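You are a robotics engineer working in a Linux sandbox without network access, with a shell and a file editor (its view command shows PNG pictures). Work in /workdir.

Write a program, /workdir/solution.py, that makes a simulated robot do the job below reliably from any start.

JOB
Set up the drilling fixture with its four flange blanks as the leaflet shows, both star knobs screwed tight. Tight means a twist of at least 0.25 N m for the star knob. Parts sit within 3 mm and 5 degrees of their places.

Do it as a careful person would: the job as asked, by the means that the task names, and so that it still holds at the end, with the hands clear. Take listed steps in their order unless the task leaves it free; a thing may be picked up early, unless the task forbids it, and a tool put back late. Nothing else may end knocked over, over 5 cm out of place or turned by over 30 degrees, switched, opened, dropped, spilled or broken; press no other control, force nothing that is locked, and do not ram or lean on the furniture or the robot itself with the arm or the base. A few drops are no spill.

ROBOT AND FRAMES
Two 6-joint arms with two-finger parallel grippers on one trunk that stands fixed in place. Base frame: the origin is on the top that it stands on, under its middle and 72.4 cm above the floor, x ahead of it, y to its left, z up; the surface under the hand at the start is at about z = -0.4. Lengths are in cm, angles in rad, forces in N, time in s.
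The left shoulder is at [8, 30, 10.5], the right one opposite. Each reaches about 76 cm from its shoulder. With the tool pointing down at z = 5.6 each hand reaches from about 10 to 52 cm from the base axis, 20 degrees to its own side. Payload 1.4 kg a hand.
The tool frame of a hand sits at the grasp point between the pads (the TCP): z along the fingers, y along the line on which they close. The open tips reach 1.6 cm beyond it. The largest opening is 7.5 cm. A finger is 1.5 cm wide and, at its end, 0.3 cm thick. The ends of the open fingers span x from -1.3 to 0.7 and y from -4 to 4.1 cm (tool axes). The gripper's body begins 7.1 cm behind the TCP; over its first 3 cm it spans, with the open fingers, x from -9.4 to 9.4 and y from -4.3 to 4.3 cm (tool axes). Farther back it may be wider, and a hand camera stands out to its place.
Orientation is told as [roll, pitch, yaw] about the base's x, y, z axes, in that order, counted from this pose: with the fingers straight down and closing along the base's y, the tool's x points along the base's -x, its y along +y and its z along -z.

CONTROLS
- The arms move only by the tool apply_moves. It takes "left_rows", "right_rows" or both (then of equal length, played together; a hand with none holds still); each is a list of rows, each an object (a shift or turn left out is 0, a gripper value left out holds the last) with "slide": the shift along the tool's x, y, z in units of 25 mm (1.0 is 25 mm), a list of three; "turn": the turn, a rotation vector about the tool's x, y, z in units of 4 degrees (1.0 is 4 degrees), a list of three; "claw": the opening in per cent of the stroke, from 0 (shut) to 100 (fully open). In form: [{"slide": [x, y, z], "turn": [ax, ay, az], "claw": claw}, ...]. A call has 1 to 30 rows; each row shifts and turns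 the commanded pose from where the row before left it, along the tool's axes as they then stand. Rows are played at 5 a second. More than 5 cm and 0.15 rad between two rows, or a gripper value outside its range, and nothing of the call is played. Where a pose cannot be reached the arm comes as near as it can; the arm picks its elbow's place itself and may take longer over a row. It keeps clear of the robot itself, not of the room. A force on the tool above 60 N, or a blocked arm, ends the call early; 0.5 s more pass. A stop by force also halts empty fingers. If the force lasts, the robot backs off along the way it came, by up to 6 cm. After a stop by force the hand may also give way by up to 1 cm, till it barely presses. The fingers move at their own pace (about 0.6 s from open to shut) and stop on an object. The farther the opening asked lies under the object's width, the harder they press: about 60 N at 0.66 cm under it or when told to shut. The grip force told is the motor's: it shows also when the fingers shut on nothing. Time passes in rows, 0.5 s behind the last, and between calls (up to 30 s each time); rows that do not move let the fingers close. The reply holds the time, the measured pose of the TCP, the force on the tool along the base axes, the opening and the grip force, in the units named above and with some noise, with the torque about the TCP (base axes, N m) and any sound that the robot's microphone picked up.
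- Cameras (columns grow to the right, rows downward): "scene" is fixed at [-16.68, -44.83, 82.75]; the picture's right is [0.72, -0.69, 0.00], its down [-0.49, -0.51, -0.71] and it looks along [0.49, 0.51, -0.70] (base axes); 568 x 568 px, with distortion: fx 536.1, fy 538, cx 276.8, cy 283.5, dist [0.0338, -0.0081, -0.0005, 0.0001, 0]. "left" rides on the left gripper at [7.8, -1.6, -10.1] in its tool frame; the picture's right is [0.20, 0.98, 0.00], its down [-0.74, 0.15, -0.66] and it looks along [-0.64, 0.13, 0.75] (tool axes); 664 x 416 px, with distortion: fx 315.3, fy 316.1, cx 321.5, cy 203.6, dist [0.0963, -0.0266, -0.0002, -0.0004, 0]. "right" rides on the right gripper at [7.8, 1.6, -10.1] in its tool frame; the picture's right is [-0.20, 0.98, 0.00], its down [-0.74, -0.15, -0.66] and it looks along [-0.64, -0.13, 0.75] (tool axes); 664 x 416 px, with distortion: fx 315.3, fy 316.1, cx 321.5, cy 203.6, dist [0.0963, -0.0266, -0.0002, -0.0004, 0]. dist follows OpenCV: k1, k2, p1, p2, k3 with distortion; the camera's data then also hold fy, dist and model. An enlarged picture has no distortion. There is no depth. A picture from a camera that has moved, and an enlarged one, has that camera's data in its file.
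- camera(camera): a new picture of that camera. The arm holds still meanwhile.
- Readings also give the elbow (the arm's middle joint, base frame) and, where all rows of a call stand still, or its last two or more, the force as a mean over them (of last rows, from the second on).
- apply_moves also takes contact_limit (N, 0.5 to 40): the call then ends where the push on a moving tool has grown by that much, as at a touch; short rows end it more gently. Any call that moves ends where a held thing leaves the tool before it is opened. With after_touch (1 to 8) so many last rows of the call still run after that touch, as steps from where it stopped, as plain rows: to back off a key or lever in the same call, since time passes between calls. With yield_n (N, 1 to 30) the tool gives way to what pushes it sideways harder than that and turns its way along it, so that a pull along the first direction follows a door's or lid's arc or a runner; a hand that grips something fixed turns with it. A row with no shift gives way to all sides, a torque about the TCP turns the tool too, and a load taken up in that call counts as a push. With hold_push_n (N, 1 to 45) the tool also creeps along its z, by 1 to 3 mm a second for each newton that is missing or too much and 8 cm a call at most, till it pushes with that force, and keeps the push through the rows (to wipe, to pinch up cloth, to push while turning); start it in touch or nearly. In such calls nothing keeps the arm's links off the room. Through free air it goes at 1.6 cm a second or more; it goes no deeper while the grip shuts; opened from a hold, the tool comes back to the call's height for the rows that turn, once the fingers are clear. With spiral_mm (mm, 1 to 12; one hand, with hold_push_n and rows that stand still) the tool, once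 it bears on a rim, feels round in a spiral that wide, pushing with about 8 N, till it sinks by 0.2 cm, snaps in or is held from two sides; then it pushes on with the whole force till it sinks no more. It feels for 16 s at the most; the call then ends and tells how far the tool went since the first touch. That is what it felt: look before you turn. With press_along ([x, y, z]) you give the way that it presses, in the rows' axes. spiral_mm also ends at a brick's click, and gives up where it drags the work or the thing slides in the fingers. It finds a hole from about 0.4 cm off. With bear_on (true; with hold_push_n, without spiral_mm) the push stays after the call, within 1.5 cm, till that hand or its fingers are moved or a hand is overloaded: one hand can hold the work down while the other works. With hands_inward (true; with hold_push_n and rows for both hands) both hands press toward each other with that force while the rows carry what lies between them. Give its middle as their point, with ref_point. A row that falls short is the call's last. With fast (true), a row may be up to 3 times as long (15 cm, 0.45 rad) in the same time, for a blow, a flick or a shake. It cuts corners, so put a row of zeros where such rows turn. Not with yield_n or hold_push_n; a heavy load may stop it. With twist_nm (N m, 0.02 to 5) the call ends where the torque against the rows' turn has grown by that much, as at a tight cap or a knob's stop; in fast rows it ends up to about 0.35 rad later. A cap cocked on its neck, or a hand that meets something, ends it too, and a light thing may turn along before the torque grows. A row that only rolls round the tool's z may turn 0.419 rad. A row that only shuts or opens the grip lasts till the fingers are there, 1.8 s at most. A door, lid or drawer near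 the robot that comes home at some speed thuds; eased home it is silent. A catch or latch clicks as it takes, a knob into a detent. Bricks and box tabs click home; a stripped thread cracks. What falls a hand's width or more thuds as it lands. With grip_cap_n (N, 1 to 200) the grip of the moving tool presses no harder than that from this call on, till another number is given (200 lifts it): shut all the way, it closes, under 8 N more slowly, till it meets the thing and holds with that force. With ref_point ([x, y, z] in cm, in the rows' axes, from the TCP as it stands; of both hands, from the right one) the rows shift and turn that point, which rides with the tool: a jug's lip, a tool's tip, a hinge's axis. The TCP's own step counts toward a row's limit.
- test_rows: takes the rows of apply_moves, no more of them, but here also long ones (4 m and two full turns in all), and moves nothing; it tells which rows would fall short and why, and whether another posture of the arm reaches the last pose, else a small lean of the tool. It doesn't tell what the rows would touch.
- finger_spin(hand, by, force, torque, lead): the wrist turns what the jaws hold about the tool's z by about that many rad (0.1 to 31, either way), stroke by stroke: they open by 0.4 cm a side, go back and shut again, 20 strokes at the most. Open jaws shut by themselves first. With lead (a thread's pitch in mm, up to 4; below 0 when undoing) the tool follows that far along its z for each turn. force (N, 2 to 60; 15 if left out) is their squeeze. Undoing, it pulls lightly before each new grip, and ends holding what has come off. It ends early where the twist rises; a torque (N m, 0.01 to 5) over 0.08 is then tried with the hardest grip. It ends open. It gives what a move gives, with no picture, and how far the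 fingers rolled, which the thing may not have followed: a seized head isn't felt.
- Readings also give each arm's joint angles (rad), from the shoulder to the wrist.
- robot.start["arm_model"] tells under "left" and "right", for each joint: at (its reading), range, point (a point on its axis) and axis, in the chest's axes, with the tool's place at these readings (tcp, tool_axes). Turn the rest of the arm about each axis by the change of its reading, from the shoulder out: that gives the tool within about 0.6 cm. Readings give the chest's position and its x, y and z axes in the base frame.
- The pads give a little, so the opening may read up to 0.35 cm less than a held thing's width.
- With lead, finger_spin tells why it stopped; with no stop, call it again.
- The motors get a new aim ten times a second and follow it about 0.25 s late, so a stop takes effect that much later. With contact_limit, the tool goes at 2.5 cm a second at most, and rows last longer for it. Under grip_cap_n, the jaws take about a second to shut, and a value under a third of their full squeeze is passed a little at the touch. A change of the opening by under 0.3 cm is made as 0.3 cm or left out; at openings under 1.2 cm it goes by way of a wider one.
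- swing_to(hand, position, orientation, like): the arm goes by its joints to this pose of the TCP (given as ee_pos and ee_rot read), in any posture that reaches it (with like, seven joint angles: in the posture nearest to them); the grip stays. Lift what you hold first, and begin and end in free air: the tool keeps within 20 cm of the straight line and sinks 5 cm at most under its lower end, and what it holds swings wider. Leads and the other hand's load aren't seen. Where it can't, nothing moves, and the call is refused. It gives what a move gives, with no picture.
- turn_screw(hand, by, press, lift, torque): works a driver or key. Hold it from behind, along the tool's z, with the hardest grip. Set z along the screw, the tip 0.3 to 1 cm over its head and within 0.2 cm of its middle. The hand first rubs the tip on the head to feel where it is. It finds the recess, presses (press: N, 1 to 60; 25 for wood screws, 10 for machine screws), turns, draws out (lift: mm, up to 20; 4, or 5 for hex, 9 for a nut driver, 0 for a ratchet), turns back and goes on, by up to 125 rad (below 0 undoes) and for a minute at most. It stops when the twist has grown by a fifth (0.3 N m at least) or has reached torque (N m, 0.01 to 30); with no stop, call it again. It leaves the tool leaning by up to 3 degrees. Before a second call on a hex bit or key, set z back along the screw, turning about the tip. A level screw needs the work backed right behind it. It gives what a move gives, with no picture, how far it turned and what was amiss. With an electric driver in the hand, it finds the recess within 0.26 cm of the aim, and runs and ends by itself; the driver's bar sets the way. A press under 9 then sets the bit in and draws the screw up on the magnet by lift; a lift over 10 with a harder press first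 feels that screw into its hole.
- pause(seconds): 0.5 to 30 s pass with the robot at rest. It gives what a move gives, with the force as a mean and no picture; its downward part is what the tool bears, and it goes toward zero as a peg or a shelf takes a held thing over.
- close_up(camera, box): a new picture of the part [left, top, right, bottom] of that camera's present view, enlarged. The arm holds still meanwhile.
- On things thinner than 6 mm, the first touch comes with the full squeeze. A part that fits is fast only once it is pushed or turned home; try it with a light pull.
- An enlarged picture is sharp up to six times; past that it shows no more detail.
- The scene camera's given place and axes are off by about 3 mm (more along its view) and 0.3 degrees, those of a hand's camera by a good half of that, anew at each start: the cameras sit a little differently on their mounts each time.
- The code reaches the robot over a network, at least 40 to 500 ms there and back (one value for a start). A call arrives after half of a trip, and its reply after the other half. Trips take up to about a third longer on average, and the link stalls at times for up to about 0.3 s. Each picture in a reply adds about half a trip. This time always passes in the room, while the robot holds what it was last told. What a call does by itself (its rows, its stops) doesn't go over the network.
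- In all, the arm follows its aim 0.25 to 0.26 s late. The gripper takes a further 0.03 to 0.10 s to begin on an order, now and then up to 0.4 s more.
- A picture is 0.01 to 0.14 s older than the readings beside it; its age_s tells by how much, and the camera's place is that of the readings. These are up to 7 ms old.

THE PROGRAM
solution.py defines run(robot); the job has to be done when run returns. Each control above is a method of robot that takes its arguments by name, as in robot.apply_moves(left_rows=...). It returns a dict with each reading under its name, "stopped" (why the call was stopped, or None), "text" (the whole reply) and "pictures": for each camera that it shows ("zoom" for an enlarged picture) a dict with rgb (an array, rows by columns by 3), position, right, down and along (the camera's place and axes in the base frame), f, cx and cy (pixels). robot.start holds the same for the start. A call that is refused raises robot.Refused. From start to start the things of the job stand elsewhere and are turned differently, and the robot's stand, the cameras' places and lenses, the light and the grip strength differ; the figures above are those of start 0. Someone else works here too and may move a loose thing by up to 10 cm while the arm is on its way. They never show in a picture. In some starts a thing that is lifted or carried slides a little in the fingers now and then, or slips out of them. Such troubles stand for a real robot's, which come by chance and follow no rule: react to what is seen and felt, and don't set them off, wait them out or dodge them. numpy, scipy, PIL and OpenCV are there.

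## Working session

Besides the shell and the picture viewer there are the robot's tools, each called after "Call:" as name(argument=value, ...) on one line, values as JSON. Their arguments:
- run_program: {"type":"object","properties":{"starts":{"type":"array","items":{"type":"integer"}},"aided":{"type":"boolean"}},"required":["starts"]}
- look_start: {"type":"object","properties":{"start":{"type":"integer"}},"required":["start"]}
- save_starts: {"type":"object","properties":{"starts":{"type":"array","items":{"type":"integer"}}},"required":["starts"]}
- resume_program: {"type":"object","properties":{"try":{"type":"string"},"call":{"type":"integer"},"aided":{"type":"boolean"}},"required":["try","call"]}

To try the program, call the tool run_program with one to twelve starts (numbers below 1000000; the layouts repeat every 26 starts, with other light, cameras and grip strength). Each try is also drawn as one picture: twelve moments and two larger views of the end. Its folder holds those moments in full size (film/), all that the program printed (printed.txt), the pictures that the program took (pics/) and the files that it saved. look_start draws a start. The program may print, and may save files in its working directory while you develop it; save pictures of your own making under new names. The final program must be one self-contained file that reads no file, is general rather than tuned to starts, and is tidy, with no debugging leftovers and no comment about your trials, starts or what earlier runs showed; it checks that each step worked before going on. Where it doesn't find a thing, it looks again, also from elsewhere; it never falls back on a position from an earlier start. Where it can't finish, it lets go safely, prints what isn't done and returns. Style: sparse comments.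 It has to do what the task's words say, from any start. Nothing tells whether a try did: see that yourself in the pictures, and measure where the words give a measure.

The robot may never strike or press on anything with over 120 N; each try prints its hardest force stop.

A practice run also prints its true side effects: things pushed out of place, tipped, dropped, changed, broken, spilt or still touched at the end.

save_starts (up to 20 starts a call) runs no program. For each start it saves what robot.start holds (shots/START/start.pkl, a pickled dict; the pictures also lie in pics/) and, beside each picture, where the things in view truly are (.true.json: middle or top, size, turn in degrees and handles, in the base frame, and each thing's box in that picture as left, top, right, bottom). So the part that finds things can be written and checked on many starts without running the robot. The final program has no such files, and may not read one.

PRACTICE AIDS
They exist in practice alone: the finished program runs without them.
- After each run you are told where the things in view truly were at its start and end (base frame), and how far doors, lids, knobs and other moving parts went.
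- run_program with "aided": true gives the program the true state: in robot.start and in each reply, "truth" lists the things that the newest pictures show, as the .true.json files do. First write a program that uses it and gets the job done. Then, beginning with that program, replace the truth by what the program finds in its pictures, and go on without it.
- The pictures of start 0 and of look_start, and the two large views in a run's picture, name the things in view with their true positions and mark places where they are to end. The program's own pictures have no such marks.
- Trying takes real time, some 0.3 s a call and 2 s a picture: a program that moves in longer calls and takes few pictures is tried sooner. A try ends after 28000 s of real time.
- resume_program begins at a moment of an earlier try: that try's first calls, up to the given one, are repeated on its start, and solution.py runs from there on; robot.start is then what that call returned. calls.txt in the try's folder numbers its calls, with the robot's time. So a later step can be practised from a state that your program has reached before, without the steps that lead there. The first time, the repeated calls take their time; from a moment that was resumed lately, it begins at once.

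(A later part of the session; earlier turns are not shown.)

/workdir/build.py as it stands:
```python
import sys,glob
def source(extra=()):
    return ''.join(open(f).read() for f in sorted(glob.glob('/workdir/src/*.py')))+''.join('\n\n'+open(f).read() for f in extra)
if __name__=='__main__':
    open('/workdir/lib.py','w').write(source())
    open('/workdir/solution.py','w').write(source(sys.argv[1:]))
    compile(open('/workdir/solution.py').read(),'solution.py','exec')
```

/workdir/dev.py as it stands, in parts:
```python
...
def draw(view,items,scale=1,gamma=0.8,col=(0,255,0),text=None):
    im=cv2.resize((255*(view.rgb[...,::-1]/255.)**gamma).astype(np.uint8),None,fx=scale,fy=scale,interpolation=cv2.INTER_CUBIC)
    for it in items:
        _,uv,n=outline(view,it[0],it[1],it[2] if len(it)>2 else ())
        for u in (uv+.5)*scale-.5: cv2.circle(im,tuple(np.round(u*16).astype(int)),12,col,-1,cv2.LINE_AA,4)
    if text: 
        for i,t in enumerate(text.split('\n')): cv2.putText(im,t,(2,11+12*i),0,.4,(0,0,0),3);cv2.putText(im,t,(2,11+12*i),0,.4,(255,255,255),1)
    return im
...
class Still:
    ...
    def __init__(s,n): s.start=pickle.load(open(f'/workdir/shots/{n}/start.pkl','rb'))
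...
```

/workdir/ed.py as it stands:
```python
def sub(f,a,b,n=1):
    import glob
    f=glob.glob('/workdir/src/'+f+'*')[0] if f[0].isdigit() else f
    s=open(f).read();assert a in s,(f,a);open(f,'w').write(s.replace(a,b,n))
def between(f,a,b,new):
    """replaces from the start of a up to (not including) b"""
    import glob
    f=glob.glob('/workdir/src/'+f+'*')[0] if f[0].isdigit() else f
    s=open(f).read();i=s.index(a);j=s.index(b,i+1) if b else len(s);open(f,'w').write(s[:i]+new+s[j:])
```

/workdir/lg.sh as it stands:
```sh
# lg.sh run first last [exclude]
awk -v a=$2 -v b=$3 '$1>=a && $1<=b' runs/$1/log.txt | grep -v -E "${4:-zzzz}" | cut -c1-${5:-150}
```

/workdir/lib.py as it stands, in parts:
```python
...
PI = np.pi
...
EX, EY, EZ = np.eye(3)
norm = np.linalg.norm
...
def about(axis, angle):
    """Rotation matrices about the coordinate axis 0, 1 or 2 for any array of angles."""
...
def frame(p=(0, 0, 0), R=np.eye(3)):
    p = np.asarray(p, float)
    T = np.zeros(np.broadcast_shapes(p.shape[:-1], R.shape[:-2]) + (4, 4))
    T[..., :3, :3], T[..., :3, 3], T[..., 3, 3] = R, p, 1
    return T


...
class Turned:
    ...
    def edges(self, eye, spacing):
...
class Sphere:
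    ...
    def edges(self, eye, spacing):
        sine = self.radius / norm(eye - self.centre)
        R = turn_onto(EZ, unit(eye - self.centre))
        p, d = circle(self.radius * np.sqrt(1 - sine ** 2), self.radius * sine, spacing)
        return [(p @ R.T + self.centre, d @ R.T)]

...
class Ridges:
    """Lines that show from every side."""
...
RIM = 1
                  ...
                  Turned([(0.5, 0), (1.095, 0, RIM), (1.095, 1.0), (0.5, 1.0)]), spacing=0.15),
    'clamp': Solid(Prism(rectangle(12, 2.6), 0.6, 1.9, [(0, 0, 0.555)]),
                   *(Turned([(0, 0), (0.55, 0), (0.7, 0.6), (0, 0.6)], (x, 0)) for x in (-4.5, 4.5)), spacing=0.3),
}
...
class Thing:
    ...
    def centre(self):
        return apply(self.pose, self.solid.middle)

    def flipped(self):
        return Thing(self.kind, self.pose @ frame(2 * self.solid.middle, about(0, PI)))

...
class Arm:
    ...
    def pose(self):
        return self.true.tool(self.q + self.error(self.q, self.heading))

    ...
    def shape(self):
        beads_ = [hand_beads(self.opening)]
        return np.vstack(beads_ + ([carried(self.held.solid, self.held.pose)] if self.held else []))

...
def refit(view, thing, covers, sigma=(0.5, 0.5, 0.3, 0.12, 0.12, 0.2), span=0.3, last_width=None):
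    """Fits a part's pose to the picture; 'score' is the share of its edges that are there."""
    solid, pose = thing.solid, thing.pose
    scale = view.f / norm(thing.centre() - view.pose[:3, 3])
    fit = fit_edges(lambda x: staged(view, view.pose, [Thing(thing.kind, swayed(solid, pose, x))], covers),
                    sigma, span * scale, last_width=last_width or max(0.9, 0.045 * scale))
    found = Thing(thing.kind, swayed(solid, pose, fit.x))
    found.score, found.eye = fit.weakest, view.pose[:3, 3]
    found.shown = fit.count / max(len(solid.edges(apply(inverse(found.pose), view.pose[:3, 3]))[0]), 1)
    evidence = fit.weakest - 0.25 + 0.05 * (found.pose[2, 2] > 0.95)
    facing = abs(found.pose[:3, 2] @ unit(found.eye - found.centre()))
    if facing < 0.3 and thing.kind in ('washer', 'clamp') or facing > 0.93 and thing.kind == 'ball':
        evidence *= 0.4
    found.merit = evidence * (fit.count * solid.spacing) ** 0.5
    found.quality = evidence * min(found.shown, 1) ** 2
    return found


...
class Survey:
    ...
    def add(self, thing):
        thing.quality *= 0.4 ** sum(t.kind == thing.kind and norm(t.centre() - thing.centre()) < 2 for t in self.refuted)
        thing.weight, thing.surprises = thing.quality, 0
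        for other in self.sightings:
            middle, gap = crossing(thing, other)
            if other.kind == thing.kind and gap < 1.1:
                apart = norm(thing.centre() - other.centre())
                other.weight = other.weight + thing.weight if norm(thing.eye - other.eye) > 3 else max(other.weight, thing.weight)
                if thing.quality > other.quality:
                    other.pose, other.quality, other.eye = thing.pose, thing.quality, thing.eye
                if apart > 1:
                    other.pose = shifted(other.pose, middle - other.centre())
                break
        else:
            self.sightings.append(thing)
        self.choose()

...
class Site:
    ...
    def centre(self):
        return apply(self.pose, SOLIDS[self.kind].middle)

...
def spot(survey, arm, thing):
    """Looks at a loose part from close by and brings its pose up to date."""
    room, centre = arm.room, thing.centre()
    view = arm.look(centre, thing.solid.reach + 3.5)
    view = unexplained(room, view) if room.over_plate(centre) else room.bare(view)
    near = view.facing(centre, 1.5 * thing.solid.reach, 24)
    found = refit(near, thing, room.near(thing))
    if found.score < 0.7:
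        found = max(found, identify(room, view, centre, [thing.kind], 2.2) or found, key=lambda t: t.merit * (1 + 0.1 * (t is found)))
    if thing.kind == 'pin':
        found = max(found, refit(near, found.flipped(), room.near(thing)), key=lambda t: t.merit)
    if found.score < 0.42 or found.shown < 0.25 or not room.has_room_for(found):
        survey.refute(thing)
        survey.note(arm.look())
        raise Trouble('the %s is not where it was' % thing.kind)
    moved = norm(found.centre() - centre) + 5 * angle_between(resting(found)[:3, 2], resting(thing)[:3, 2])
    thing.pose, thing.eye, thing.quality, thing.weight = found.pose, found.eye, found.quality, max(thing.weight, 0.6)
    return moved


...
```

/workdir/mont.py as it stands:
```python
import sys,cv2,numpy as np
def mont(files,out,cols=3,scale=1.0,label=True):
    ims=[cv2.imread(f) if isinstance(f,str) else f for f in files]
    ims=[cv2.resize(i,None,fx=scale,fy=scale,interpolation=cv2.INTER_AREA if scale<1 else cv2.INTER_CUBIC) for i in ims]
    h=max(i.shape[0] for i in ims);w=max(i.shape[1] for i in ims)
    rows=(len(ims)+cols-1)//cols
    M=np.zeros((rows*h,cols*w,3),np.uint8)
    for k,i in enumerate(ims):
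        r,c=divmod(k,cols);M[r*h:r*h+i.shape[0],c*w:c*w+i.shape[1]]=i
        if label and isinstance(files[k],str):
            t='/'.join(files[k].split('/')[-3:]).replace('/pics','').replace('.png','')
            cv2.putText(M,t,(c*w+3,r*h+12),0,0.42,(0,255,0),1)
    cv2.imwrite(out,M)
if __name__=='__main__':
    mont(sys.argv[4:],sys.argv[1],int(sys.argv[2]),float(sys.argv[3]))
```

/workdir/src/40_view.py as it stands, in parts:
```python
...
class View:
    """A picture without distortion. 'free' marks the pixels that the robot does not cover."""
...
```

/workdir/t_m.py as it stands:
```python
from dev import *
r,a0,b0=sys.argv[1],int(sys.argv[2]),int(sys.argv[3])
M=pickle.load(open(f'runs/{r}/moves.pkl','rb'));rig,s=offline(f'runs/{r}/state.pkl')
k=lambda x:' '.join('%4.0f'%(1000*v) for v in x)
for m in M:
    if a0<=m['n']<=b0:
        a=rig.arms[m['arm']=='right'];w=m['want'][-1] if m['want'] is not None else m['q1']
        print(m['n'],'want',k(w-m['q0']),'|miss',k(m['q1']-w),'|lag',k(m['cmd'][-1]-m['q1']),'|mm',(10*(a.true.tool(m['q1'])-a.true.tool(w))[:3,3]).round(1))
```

```bash
cd /workdir && sed -n '/^class Fit/,/^def fit_edges/p' src/40_view.py && cat > t_cl.py <<'E'
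from dev import *
F=[e for e in pickle.load(open('runs/030_start40/fits.pkl','rb')) if e['kind']=='clamp' and e['tag']=='spot' and e['n'] in(463,480,626,815,882,948)];ims=[]
for e in F:
    v=View(cv2.imdecode(e['png'],1),e['f'],e['c'],e['vpose'],cv2.imdecode(e['free'],0))
    b=max((refit(v,Thing('clamp',e['pose']@fl@frame(x*EX)),[]) for fl in (np.eye(4),frame(2.5*EZ,about(0,PI))) for x in(0,-.8,.8)),key=lambda t:t.score)
    b2=refit(v,b,[],(1,1,1,.12,.12,.2),.5);print(e['n'],b.score,b2.score,(b2.centre()-b.centre()),b2.pose[2,:3])
    im=draw(v,[(b2.solid,b2.pose)],2,.6);h,w=im.shape[:2];ims.append(im[100:-30,w//2-140:w//2+160])
cv2.imwrite('/tmp/a.png',np.hstack(ims))
E
python t_cl.py
```

```text
class Fit:
    """'score' is the share of the edges that are there, 'weakest' the same for the worst direction."""

    def __init__(self, x, spread, weights, normals):
        self.x, self.spread, self.count = x, spread, len(weights)
        self.score = weights.sum() / max(self.count, 8)
        shares = (normals @ circle(1, 0, 9)[0][:8, :2].T) ** 2
        self.weakest = (weights @ shares / (shares.sum(0) + 3)).min()


def fit_edges(scene, sigma, span, start=None, last_width=1.0):
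463 0.3007530821479348 0.30070915117206415 [0.009 0.031 0.017] [ 0.015 -0.99  -0.142]
480 0.36188567396276833 0.36312863724619016 [-0.  0.  0.] [-0.004  0.997  0.075]
626 0.3649499132784188 0.3631486955889994 [0.002 0.009 0.003] [-0.005 -0.997 -0.08 ]
815 0.5567773422148427 0.24108094463010452 [-0.287 -0.214 -0.111] [-0.009  0.985 -0.173]
882 0.6174385597481289 0.5998145814373614 [0.002 0.016 0.015] [0.021 0.999 0.043]
948 0.58495240984255 0.5864270209111803 [ 0.     0.    -0.002] [-0.003  0.998  0.065]Traceback (most recent call last):
  File "/workdir/t_cl.py", line 8, in <module>
    cv2.imwrite('/tmp/a.png',np.hstack(ims))
                             ~~~~~~~~~^^^^^
    return _nx.concatenate(arrs, 1, dtype=dtype, casting=casting)
           ~~~~~~~~~~~~~~~^^^^^^^^^^^^^^^^^^^^^^^^^^^^^^^^^^^^^^^
ValueError: all the input array dimensions except for the concatenation axis must match exactly, but along dimension 0, the array at index 0 has size 764 and the array at index 3 has size 616
```

View /tmp/a.png

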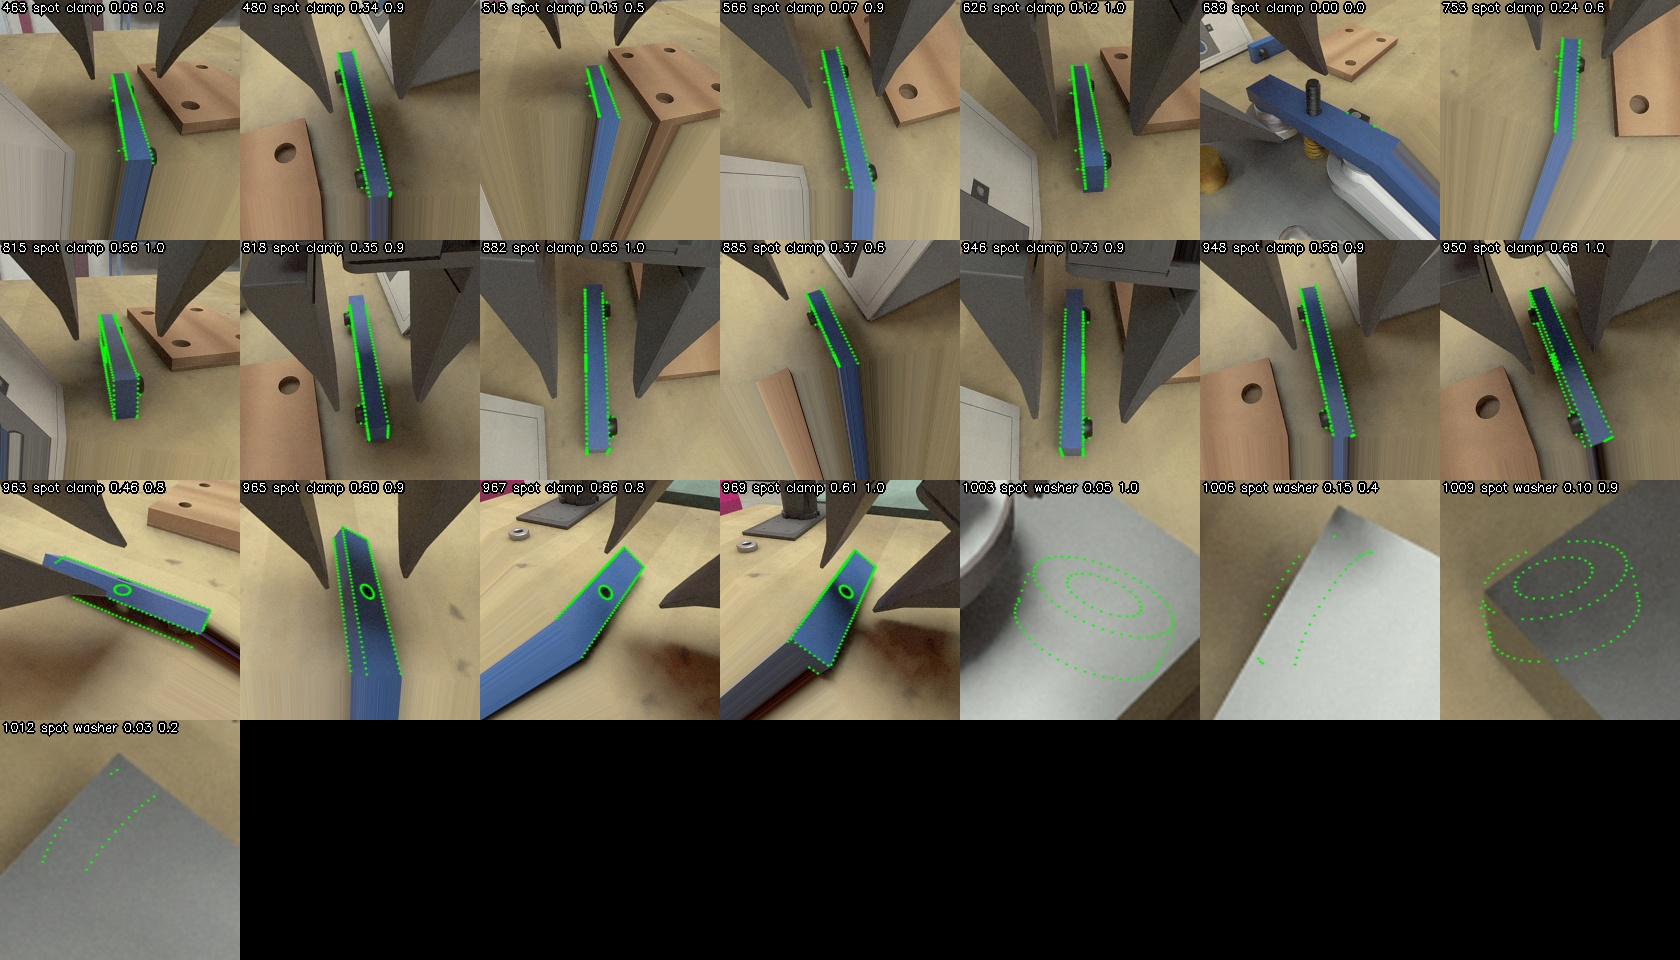

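```bash
cd /workdir && python - <<'E'
from ed import *
sub('35',"[(0, 0), (0.55, 0), (0.7, 0.6), (0, 0.6)]","[(0, 0), (0.55, 0, RIM), (0.7, 0.6), (0, 0.6)]")
E
python build.py >/dev/null; sed -i 's/ims.append(im\[100:-30,w\/\/2-140:w\/\/2+160\])/ims.append(cv2.resize(im,(900,900))[130:-100,330:580])/' t_cl.py; python t_cl.py
```

```text
463 0.25455162741501147 0.25505024364178963 [-0.001 -0.004 -0.001] [ 0.013 -0.99  -0.142]
480 0.4290168023291689 0.43331274075400683 [-0.004 -0.008  0.022] [-0.016  0.997  0.076]
626 0.29055872604333244 0.3077442962574137 [-0.08  -0.373 -0.147] [-0.018 -0.997 -0.076]
815 0.45254998794115275 0.09521378788302308 [-0.321 -0.443 -0.067] [-0.022  0.984 -0.175]
882 0.5046207326765504 0.5054714306738005 [0.    0.002 0.007] [0.015 0.999 0.043]
948 0.5410725430023864 0.5404464918854365 [-0.001 -0.001  0.008] [-0.012  0.998  0.065]
```

View /tmp/a.png

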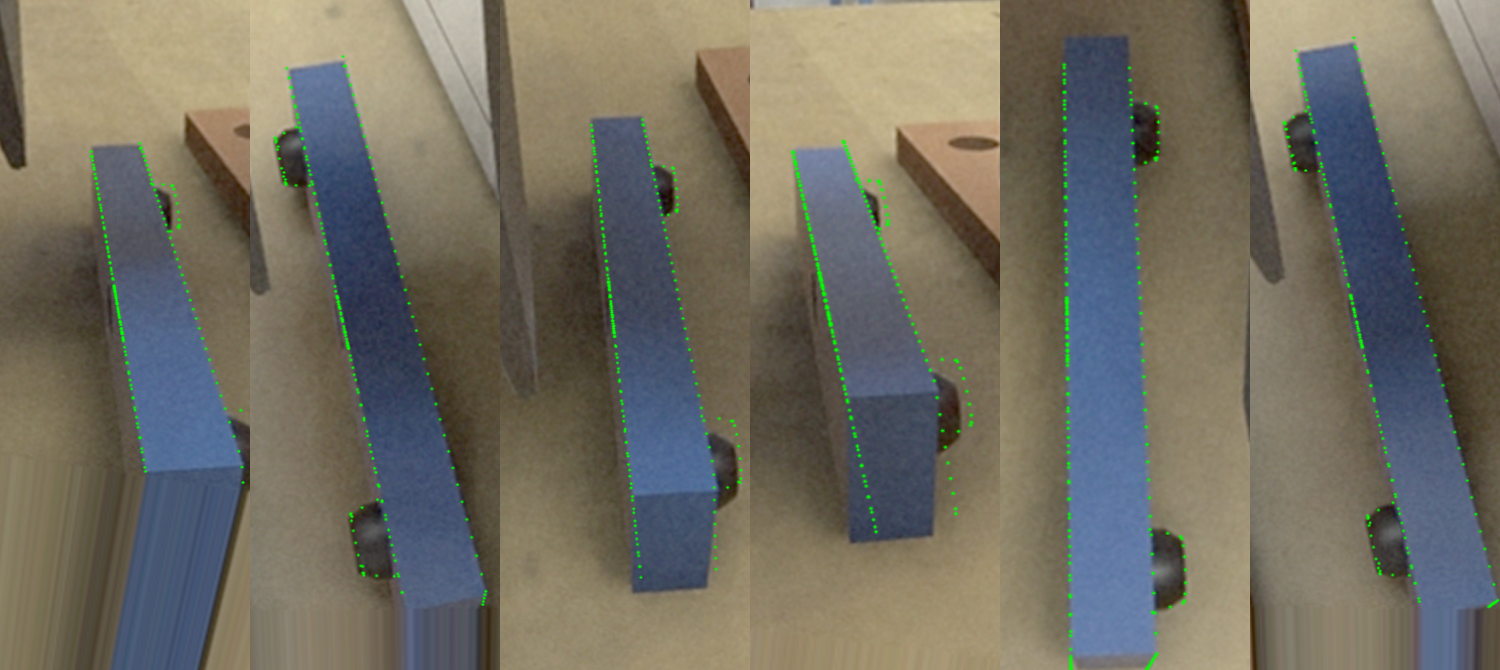

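```bash
cd /workdir && sed -n '/^class Prism/,$p' src/30_shapes.py; sed -n '/^def outline/,/^def edges_across/p' src/40_view.py
```

```text
class Prism:
    """An outline drawn up from one height to another, with round holes (x, y, radius) through it."""
    CELL = 0.04

    def __init__(self, outline, low, high, holes=()):
        self.outline, self.low, self.high, self.holes = np.array(outline, float), low, high, holes
        self.corner = self.outline.min(0) - 0.2
        cells = np.round((self.outline - self.corner) / self.CELL).astype(np.int32)
        grid = cv2.fillPoly(np.zeros(cells.max(0)[::-1] + 4, np.uint8), [cells], 1)
        self.grid = cv2.erode(grid, np.ones((3, 3), np.uint8)) > 0
        self.known = {}

    def inside(self, p):
        cell = np.clip((p[..., :2] - self.corner) / self.CELL + 0.5, 0, np.array(self.grid.shape[::-1]) - 1).astype(int)
        return self.grid[cell[..., 1], cell[..., 0]] & (p[..., 2] > self.low + 0.03) & (p[..., 2] < self.high - 0.03)

    def edges(self, eye, spacing):
        if spacing not in self.known:
            loop = np.vstack([self.outline, self.outline[:1]])
            d = np.diff(loop, axis=0)
            way = np.r_[0, np.cumsum(norm(d, axis=1))]
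            s = steps(way[-1], spacing) * way[-1]
            xy = np.c_[np.interp(s, way, loop[:, 0]), np.interp(s, way, loop[:, 1])]
            along = unit(np.c_[d[np.searchsorted(way, s) - 1], 0 * s])
            self.known[spacing] = [edge for z in (self.low, self.high) for edge in
                                   [(np.c_[xy, z + 0 * s], along)] +
                                   [circle(r, z, spacing / 2, (x, y)) for x, y, r in self.holes]]
        return self.known[spacing]

    def corners(self):
        return np.array([[*p, z] for p in self.outline for z in (self.low, self.high)])

    def blocks(self):
        if len(self.outline) > 4:
            return [column(norm(self.outline, axis=1).max(), self.low, self.high)]
        return [slab(*np.ptp(self.outline, axis=0), self.low, self.high, self.outline.mean(0))]


class Ridges:
    """Lines that show from every side."""

    def __init__(self, lines, spacing):
        pairs = [(np.array(a), np.array(b)) for line in lines for a, b in zip(line, line[1:])]
        shares = [steps(norm(b - a), spacing, 3)[:, None] for a, b in pairs]
        self.points = np.vstack([a + s * (b - a) for (a, b), s in zip(pairs, shares)])
        self.along = np.vstack([unit(b - a) + 0 * s for (a, b), s in zip(pairs, shares)])

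    def edges(self, eye):
        return self.points, self.along


class Solid:
    def __init__(self, *pieces, spacing=0.2):
        self.pieces, self.spacing = pieces, spacing
        corners = np.vstack([piece.corners() for piece in pieces])
        self.hull = corners[ConvexHull(corners).vertices]
        self.middle = (corners.min(0) + corners.max(0)) / 2
        self.reach = norm(corners - self.middle, axis=1).max()
        self.blocks = [block for piece in pieces for block in piece.blocks()]

    def inside(self, p):
        return np.any([piece.inside(p) for piece in self.pieces], axis=0)

    def hides(self, points, eye):
        """Which points cannot be seen from the eye; both are given in the solid's own frame."""
        ray = unit(eye - points)
        nearest = ((self.middle - points) * ray).sum(1)
        half = np.sqrt(np.maximum(self.reach ** 2 - norm(self.middle - points, axis=1) ** 2 + nearest ** 2, 0))
        hidden = (half > 0) & (nearest + half > 0.1)
        near = np.maximum(nearest - half, 0.08)[hidden, None]
        s = near + ((nearest + half)[hidden, None] - near) * np.linspace(0, 1, int(24 + 5 * self.reach)) ** 1.4
        hidden[hidden] = self.inside(points[hidden, None] + s[..., None] * ray[hidden, None]).any(1)
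        return hidden

    def edges(self, eye):
        """Points on the edges that show from the eye, and the edges' directions."""
        found = [edge for piece in self.pieces for edge in piece.edges(eye, self.spacing)]
        points, along = np.vstack([e[0] for e in found]), np.vstack([e[1] for e in found])
        shown = ~self.hides(points, eye)
        return points[shown], along[shown]


def rectangle(length, width):
    return np.array([[-1, -1], [1, -1], [1, 1], [-1, 1]]) * [length / 2, width / 2]
def outline(view, solid, pose, others=()):
    """The edges of a solid that the view shows: their points, pixels and normals."""
    eye = view.pose[:3, 3]
    points, along = solid.edges(apply(inverse(pose), eye))
    world = apply(pose, points)
    uv = view.project(world)
    tangent = view.project(apply(pose, points + 0.01 * along)) - uv
    shown = view.shows(uv) & (apply(inverse(view.pose), world)[:, 2] > 3)
    for other, at in others:
        shown[shown] = ~other.hides(apply(inverse(at), world[shown]), apply(inverse(at), eye))
    return points[shown], uv[shown], unit(tangent[shown, ::-1] * [1, -1])


def doubled(normals):
    return np.stack([normals[..., 0] ** 2 - normals[..., 1] ** 2, 2 * normals[..., 0] * normals[..., 1]], -1)


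def edges_across(view, uv, normals, span):
```

```bash
cd /workdir && cat > t_cl2.py <<'E'
from dev import *
out={}
for f in sorted(glob.glob('runs/030*/fits.pkl')):
    for e in pickle.load(open(f,'rb')):
        if e['kind']=='clamp' and e['tag']!='done':
            v=View(cv2.imdecode(e['png'],1),e['f'],e['c'],e['vpose'],cv2.imdecode(e['free'],0));t=Thing('clamp',e['pose']);side=e['tag']=='spot' and abs(t.pose[2,2])<.3
            r=refit(v,t,[]) if e['tag']=='spot' else refit(v,t,[],(0.3, 0.05, 0.3, 0.03, 0.12, 0.05),.07,1.)
            if side: r=max(r,refit(v,Thing('clamp',e['pose']@frame(2.5*EZ,about(0,PI))),[]),key=lambda t:t.score)
            out.setdefault('side' if side else e['tag'],[]).append((r.score,norm(r.centre()-t.centre())))
for k,v in out.items(): print(k,len(v),np.percentile(v,[0,10,50,90,100],axis=0).T.round(2).tolist())
print(np.round(out['side'],2)[:,0])
E
python t_cl2.py; python - <<'E'
from ed import *
sub('30',"""    def __init__(self, outline, low, high, holes=()):
        self.outline, self.low, self.high, self.holes = np.array(outline, float), low, high, holes
""","""    def __init__(self, outline, low, high, holes=(), sharp=False):
        self.outline, self.low, self.high, self.holes, self.sharp = np.array(outline, float), low, high, holes, sharp
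""")
sub('30',"""        return self.known[spacing]

    def corners(self):
        return np.array([[*p, z] for p in self.outline""","""            if self.sharp:
                self.known[spacing].append(Ridges(self.corners().reshape(-1, 2, 3), spacing * 0.7).edges(eye))
        return self.known[spacing]

    def corners(self):
        return np.array([[*p, z] for p in self.outline""")
sub('35',"[(0, 0, 0.555)]),","[(0, 0, 0.555)], sharp=True),")
E
python build.py >/dev/null; python t_cl2.py
```

```text
spot 61 [[0.19, 0.69, 0.84, 0.88, 0.91], [0.0, 0.0, 0.0, 0.05, 0.98]]
held 101 [[0.49, 0.59, 0.7, 0.82, 0.9], [0.0, 0.0, 0.0, 0.0, 0.04]]
side 13 [[0.21, 0.26, 0.41, 0.62, 0.65], [0.01, 0.02, 0.1, 0.61, 0.64]]
[0.25 0.43 0.26 0.21 0.28 0.41 0.45 0.38 0.5  0.32 0.65 0.54 0.64]
spot 61 [[0.19, 0.74, 0.84, 0.88, 0.91], [0.0, 0.0, 0.01, 0.05, 1.0]]
held 101 [[0.51, 0.61, 0.71, 0.82, 0.9], [0.0, 0.0, 0.01, 0.02, 0.04]]
side 13 [[0.34, 0.42, 0.57, 0.72, 0.77], [0.03, 0.03, 0.17, 0.62, 0.68]]
[0.45 0.55 0.34 0.41 0.57 0.62 0.71 0.49 0.65 0.46 0.77 0.62 0.72]
```

```bash
cd /workdir && python - <<'E'
from ed import *
sub('50',"        return Thing(self.kind, self.pose @ frame(2 * self.solid.middle, about(0, PI)))","        middle = self.solid.pieces[0].corners()[:, 2]\n        return Thing(self.kind, self.pose @ frame((middle.min() + middle.max()) * EZ, about(0, PI)))".replace('middle','heights'))
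sub('85',"    if thing.kind == 'pin':\n        found = max","    if thing.kind == 'pin' or thing.kind == 'clamp' and abs(found.pose[2, 2]) < 0.4:\n        found = max")
sub('70',"facing < 0.3 and thing.kind in ('washer', 'clamp')","facing < 0.3 and thing.kind == 'washer'")
sub('75',"""                other.weight = other.weight + thing.weight if norm(thing.eye - other.eye) > 3 else max(other.weight, thing.weight)
""","""                both = other.weight + thing.weight * (norm(thing.eye - other.eye) > 3)
                other.weight = max(other.weight, thing.weight, min(both, 2.5 * max(other.quality, thing.quality)))
""")
E
python build.py >/dev/null; X='plate|travel|note|held'; ./lg.sh 030_start49 116 135 $X; ./lg.sh 030_start45 407 462 $X; ./lg.sh 030_start42 696 708 $X;  ./lg.sh 030_start50 180 262 $X; ./lg.sh 030_start51 476 500 $X; python mont.py /tmp/a.png 7 1 runs/030_start49/ov/012[047]_spot.jpg runs/030_start45/ov/0411_spot.jpg runs/030_start41/ov/0600_spot.jpg runs/030_start42/ov/0072_spot.jpg
```

```text
117 268s   DONE pin 0.77 1.00 -0.1 0.2 -0.1 0.4 -0. 0. ;
117 268s PICK pin right 26.2 18.9 0.6; lean 22 w 3.1 price 2.2 -> 7. -4.5 0.5;
120 274s   spot pin 0.04 1.01 moved -0.19 0.31 -0.11; tilt 3 low -0.30
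120 274s PRINT Trying again: the pin is not where it was
120 274s PICK pin left 41.8 -9.1 0.3; lean -30 w 2.2 price 15.0 -> -7. -4.5 0.5;
124 290s   spot pin 0.09 0.48 moved -0.27 -0.05 -0.04; tilt 57 low -0.14
124 290s PRINT Trying again: the pin is not where it was
124 290s PICK pin left 28.1 -5.4 0.4; lean -90 w 3.1 price 20.1 -> -32.1 -12.4 -0.2;
127 302s   spot pin 0.29 1.00 moved -0.25 -0.1 0.01; tilt 128 low -0.01
127 302s PRINT Trying again: the pin is not where it was
407 684s   DONE flange 0.70 1.00 -0.2 0.1 -0.1 -0.3 0.1 0. ;
407 684s PICK clamp left 27.9 -20.6 1.7; lean 38 w 2.6 price 3.6 -> -7. 0. 3.6;
411 698s   spot clamp 0.24 0.85 moved 0.08 -0.51 0.02; tilt 4 low 0.95
411 698s PRINT Trying again: the clamp is not where it was
411 698s PICK clamp left 22.4 -19. 0.8; lean 30 w 2.6 price 6.5 -> 7. -0. 3.6;
413 706s   spot clamp 0.82 0.81 moved 0.25 0.39 1.01; tilt 3 low 1.05
415 709s   spot clamp 0.81 0.99 moved -0.16 -0.02 0.04; tilt 2 low 1.09
416 711s   settle -0.8 1. -0.2 -0.4 0.1 0.1;
435 735s   lowered 1.02 0.9 -1. 6.4 -1.3 -1.5 0.2; F [-1.9, -0.1, -1.7]
439 740s   SEATED clamp -0.4 0. -0.4 -0. -0.3 -0.1; F [-0.3, -0.5, 0.6]
443 746s   DONE clamp 0.80 0.69 0.4 0.9 0.7 1.3 0.4 0.3;
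443 746s PICK clamp left 27.5 -21.9 1.8; lean 45 w 2.6 price 14.6 -> -7. 0. 3.6;
445 751s   spot clamp 0.81 0.92 moved -0.16 0. 0.01; tilt 2 low 1.01
447 753s   spot clamp 0.84 1.00 moved 0.04 0.12 0.14; tilt 1 low 1.17
454 766s PRINT Trying again: the left hand does not get there
454 766s PICK clamp right 27.4 -21.8 1.9; lean -0 w 2.6 price 10.4 -> 26.1 -5.5 -0.8;
457 778s   spot clamp 0.83 0.83 moved 0.13 0.11 -0.59; tilt 2 low 0.58
459 781s   spot clamp 0.84 0.96 moved -0.02 0.01 -0.11; tilt 3 low 0.47
462 786s   settle -1.1 0.3 -0.1 -0.1 0.1 -0.1;
696 1250s   swing 3.14 twist 0.01 3.99 [6.4, -2.9, 2.6] off -1.4 -1.2 -0.4 -0.6 -0.9 -0.2;
703 1264s   DONE knob 0.77 1.00 0.1 -0. -0. -0.5 0.7 2.4;
706 1271s PRINT Trying again: the left hand does not get there
181 350s   spot ball 0.68 1.00 moved 0.05 -0.18 -0.02; tilt 1 low -0.48
186 358s   settle -1. 0.3 -0.2 0.6 -0. -0.3;
196 368s PICK ball left 59.5 20. 1.8; lean 128 w 2.2 price 48.7 -> 30.2 -0.2 -0.6;
198 382s   spot ball 0.74 1.00 moved -0.18 0.13 -0.17; tilt 97 low 1.67
200 384s   spot ball 0.77 0.97 moved -0.04 0.02 0. ; tilt 97 low 1.67
201 385s   settle -1.2 -1.1 -0.6 -0.1 -0.2 0.2;
211 402s   spot ball 0.71 1.00 moved 0.1 -0.01 0.08; tilt 95 low 0.49
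211 402s PICK ball right 7.8 -8.4 0.4; lean -45 w 2.2 price 34.6 -> -0. -4.5 1.2;
216 446s   spot ball 0.48 1.02 moved 0.48 0.91 -0.18; tilt 96 low 0.31
216 446s PICK ball left 8.3 -7.5 0.2; lean -105 w 2.2 price 44.7 -> 23.6 -4.6 -0.6;
219 487s   spot ball 0.69 0.91 moved -0.43 -0.82 0.07; tilt 96 low 0.38
221 489s   spot ball 0.65 1.00 moved -0.21 -0.02 -0.01; tilt 96 low 0.37
223 492s   settle -0.6 -0.7 0.4 -0.2 -0. 0. ;
227 499s TEXT left hand out of reach, approached as far as the arm can: row 4 (row 4: the arm would meet the other arm; short by 1.2 cm and 0.035 rad)
227 499s PRINT Trying again: the left arm fell short (None)
234 511s   spot ball 0.57 1.00 moved -0.1 -0.04 0. ; tilt 97 low 0.32
234 511s PICK ball left 13.6 -2. 0.3; lean -52 w 2.2 price 25.6 -> -6.3 -17.7 0.9;
236 526s   spot ball 0.64 1.00 moved 0.09 0.05 -0.09; tilt 98 low 0.21
238 528s   spot ball 0.49 0.92 moved 0.37 -0.54 0.04; tilt 101 low 0.17
249 545s PRINT Trying again: the left hand does not get there
249 545s PICK ball right 14.1 -2.5 0.2; lean -120 w 2.2 price 46.0 -> 30.8 0.1 -0.6;
252 581s   spot ball 0.67 1.00 moved -0.65 0.89 -0.14; tilt 97 low 0.14
254 584s   spot ball 0.60 1.00 moved -0.09 0.07 0.03; tilt 97 low 0.17
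255 586s   settle -0.5 0.3 0.3 -0.1 -0.2 0.1;
477 694s   DONE clamp 0.82 0.76 -0.3 -0.7 0.3 -0.7 0. 0.2;
477 694s PICK clamp right 40. -49. -0.1; lean 30 w 2.6 price 4.7 -> 7. 0. 3.6;
479 699s   spot clamp 0.85 0.85 moved 0.03 -0.01 0.1 ; tilt 3 low -0.13
481 701s   spot clamp 0.69 1.00 moved 0.02 -0. -0.06; tilt 4 low -0.23
492 718s PRINT Trying again: the right hand does not get there
492 718s PICK clamp right 40.1 -49. -0.1; lean -0 w 2.6 price 7.4 -> 7. 0. 3.6;
494 720s   spot clamp 0.88 0.73 moved -0. 0.09 -0.01; tilt 3 low -0.19
496 722s   spot clamp 0.87 1.00 moved 0.03 -0.04 -0.02; tilt 3 low -0.22
```

View /tmp/a.png

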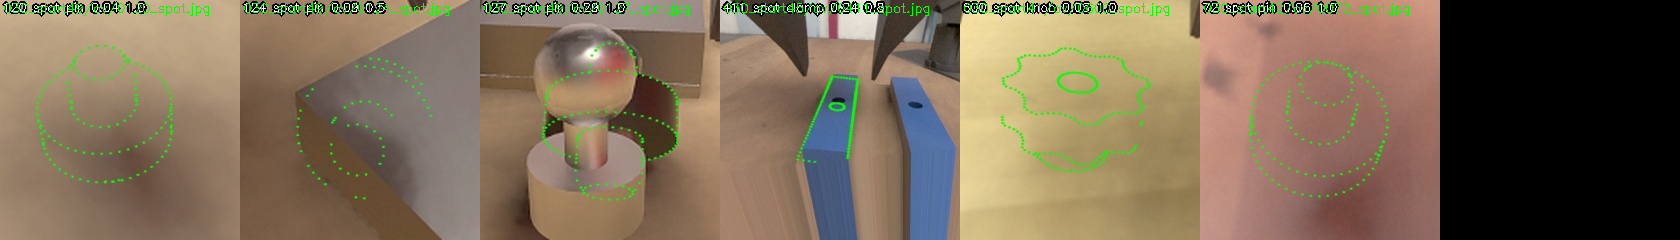

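```bash
cd /workdir && python t_m.py 030_start51 479 490; echo; python t_m.py 030_start45 445 452; echo; python t_m.py 030_start42 698 705; echo; python t_m.py 030_start50 236 243
```

```text
479 want    5   33   68  -88  -14  -18 |miss   -4   -6   -0  -12    9    8 |lag    4   22    9  -11  -10   -8 |mm [ 2.8 -1.1  2.4]
481 want    4   19   23  -26   -8   -3 |miss   -0   -8  -10    2   -3    2 |lag    7   26   19  -22  -19  -13 |mm [ 2.9 -1.7  5.4]
482 want    0   14    0    9    0    0 |miss   -2  -13   -1   -7    2    2 |lag    2   34   -3   20   -2   -2 |mm [ 2.8 -1.5  5.3]
483 want    0   14    0    8    0    0 |miss   -0  -13   -0   -8   -0   -0 |lag    1   42   -3   26   -0   -0 |mm [ 3.  -1.2  5. ]
484 want    0   13    0    9    0    0 |miss   -2   -9   -5   -2    1    0 |lag    3   47    2   26   -1   -0 |mm [ 2.4 -1.8  4.7]
485 want    0   11    0   10   10    0 |miss    0   -6   -9   -0   -7    1 |lag   -0   47    5   25   27   -1 |mm [ 2.9 -2.2  4.8]
486 want    0   12    0   11    0    0 |miss   -0   -8   -7   -2   -3   -0 |lag    0   52    3   26    4    0 |mm [ 2.9 -1.7  4.9]
487 want    0   12    0    9    0    0 |miss   -0   -6  -10    3   -0   -1 |lag    1   52    7   22    1    0 |mm [ 3.1 -1.3  4.7]
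488 want    0   12    0    9    0    0 |miss   -0   -6  -10    2    0    0 |lag    1   55    7   22    1   -0 |mm [ 3.2 -1.4  5. ]
489 want    0   13    0   10    0    0 |miss    0   -4  -15    7    0    0 |lag    0   55   11   16    1   -1 |mm [ 3.4 -1.2  5.1]
490 want    0   15    0    0    0    0 |miss   -0   -7  -15   14   -0   -0 |lag    1   58   11  -13    1    0 |mm [ 2.  -1.   5.9]

445 want  -10   -3  105  -99    4    2 |miss    5   -7  -21  -12   -2   -1 |lag   -4  -45   30  -23    3    3 |mm [ 6.  -5.2 11.7]
447 want   -3    1   63  -25    2    2 |miss    2    2    7  -23   -2   -1 |lag   -5    6    6   -8   12    8 |mm [ 2.3 -2.6 -1.3]
448 want    0   -5    0   17    0    0 |miss    2  -15   -2    5   -2   -2 |lag   -1  -35   -1   12    4    4 |mm [0.9 0.  8.4]
449 want    0   16    0    0    0    0 |miss   -0  -15    6   -5    1    2 |lag    1   36   -9   -1    1    1 |mm [ 0.2 -0.6  6.1]
450 want    0   11    0    0    0    0 |miss    1  -10    5   -6   -0   -1 |lag   -0   37   -8    0    1    3 |mm [ 0.8 -0.6  4.3]
451 want    0    8    0    0    0    0 |miss   -0    5   -2    1   -0   -0 |lag    1   29   -0   -7    2    2 |mm [-0.4  0.  -2.4]
452 want    0   -5    0    0    0    0 |miss    0  -24    9   -3   -0    2 |lag    0  -21  -11   -3    2    1 |mm [ 0.1 -0.2 10.2]

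698 want   -0    0    0   -2   -1    0 |miss    0    0    0    0    0    0 |lag    1   -3   -3    3   -0   -1 |mm [0. 0. 0.]
699 want    0   -2  -78   93   -1   -1 |miss    0    0    0    0    0    0 |lag   -0   16  -32   15   -1   -0 |mm [0. 0. 0.]
700 want    1   12  -28    4    1    7 |miss   -0  -11   11    2   -0   -5 |lag    4   28  -28   12    7   15 |mm [-3.3  1.5  0.7]
703 want    3   11   89  -98    3   50 |miss   -3  -26  -16   41   -4  -15 |lag    7   47   27  -53    8   26 |mm [-7.   1.3 12.2]
704 want    0   38    0  -27   10    0 |miss   -1  -37   -0   27  -10   -2 |lag    1   62   -3  -42   22    3 |mm [-7.   1.1 12.1]
705 want    0   37    0  -27   12    0 |miss    1  -37    0   27  -12   -0 |lag   -0   70   -3  -47   30    1 |mm [-6.9  1.2 12. ]

236 want   -5   63   85 -154   28   10 |miss   -1   -4   -4    7   -7   -3 |lag    0   14   17  -29    6    4 |mm [-1.3 -0.5  1.3]
238 want  -10   50   57 -151   46   12 |miss  -12  -27  -11   58    6   -5 |lag    6   39   25  -83    6   18 |mm [-2.9  4.3  3.4]
239 want    0   35    0  -43   15    0 |miss    2  -35    0   43  -14   -1 |lag   -2   49    3  -71   24    3 |mm [-2.   4.7  3.4]
240 want    0   34    0  -43   12    0 |miss   -1  -35    0   43   -9   -1 |lag    1   54    3  -79   25    3 |mm [-2.   4.7  3.6]
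241 want    0   35    0  -43   10    0 |miss    1  -30   -0   42  -10   -1 |lag   -1   54    4  -86   28    3 |mm [-1.6  5.   2.3]
242 want    0   30    0  -42    8    0 |miss   -7  -31   -0   42    6   -0 |lag    7   58    3  -87   18    2 |mm [-1.6  5.   3.1]
243 want    0   31    0  -42    0    0 |miss   -7  -29   -0   40    7    0 |lag    7   57    4  -85   -4    2 |mm [-1.2  4.8  2.9]
```

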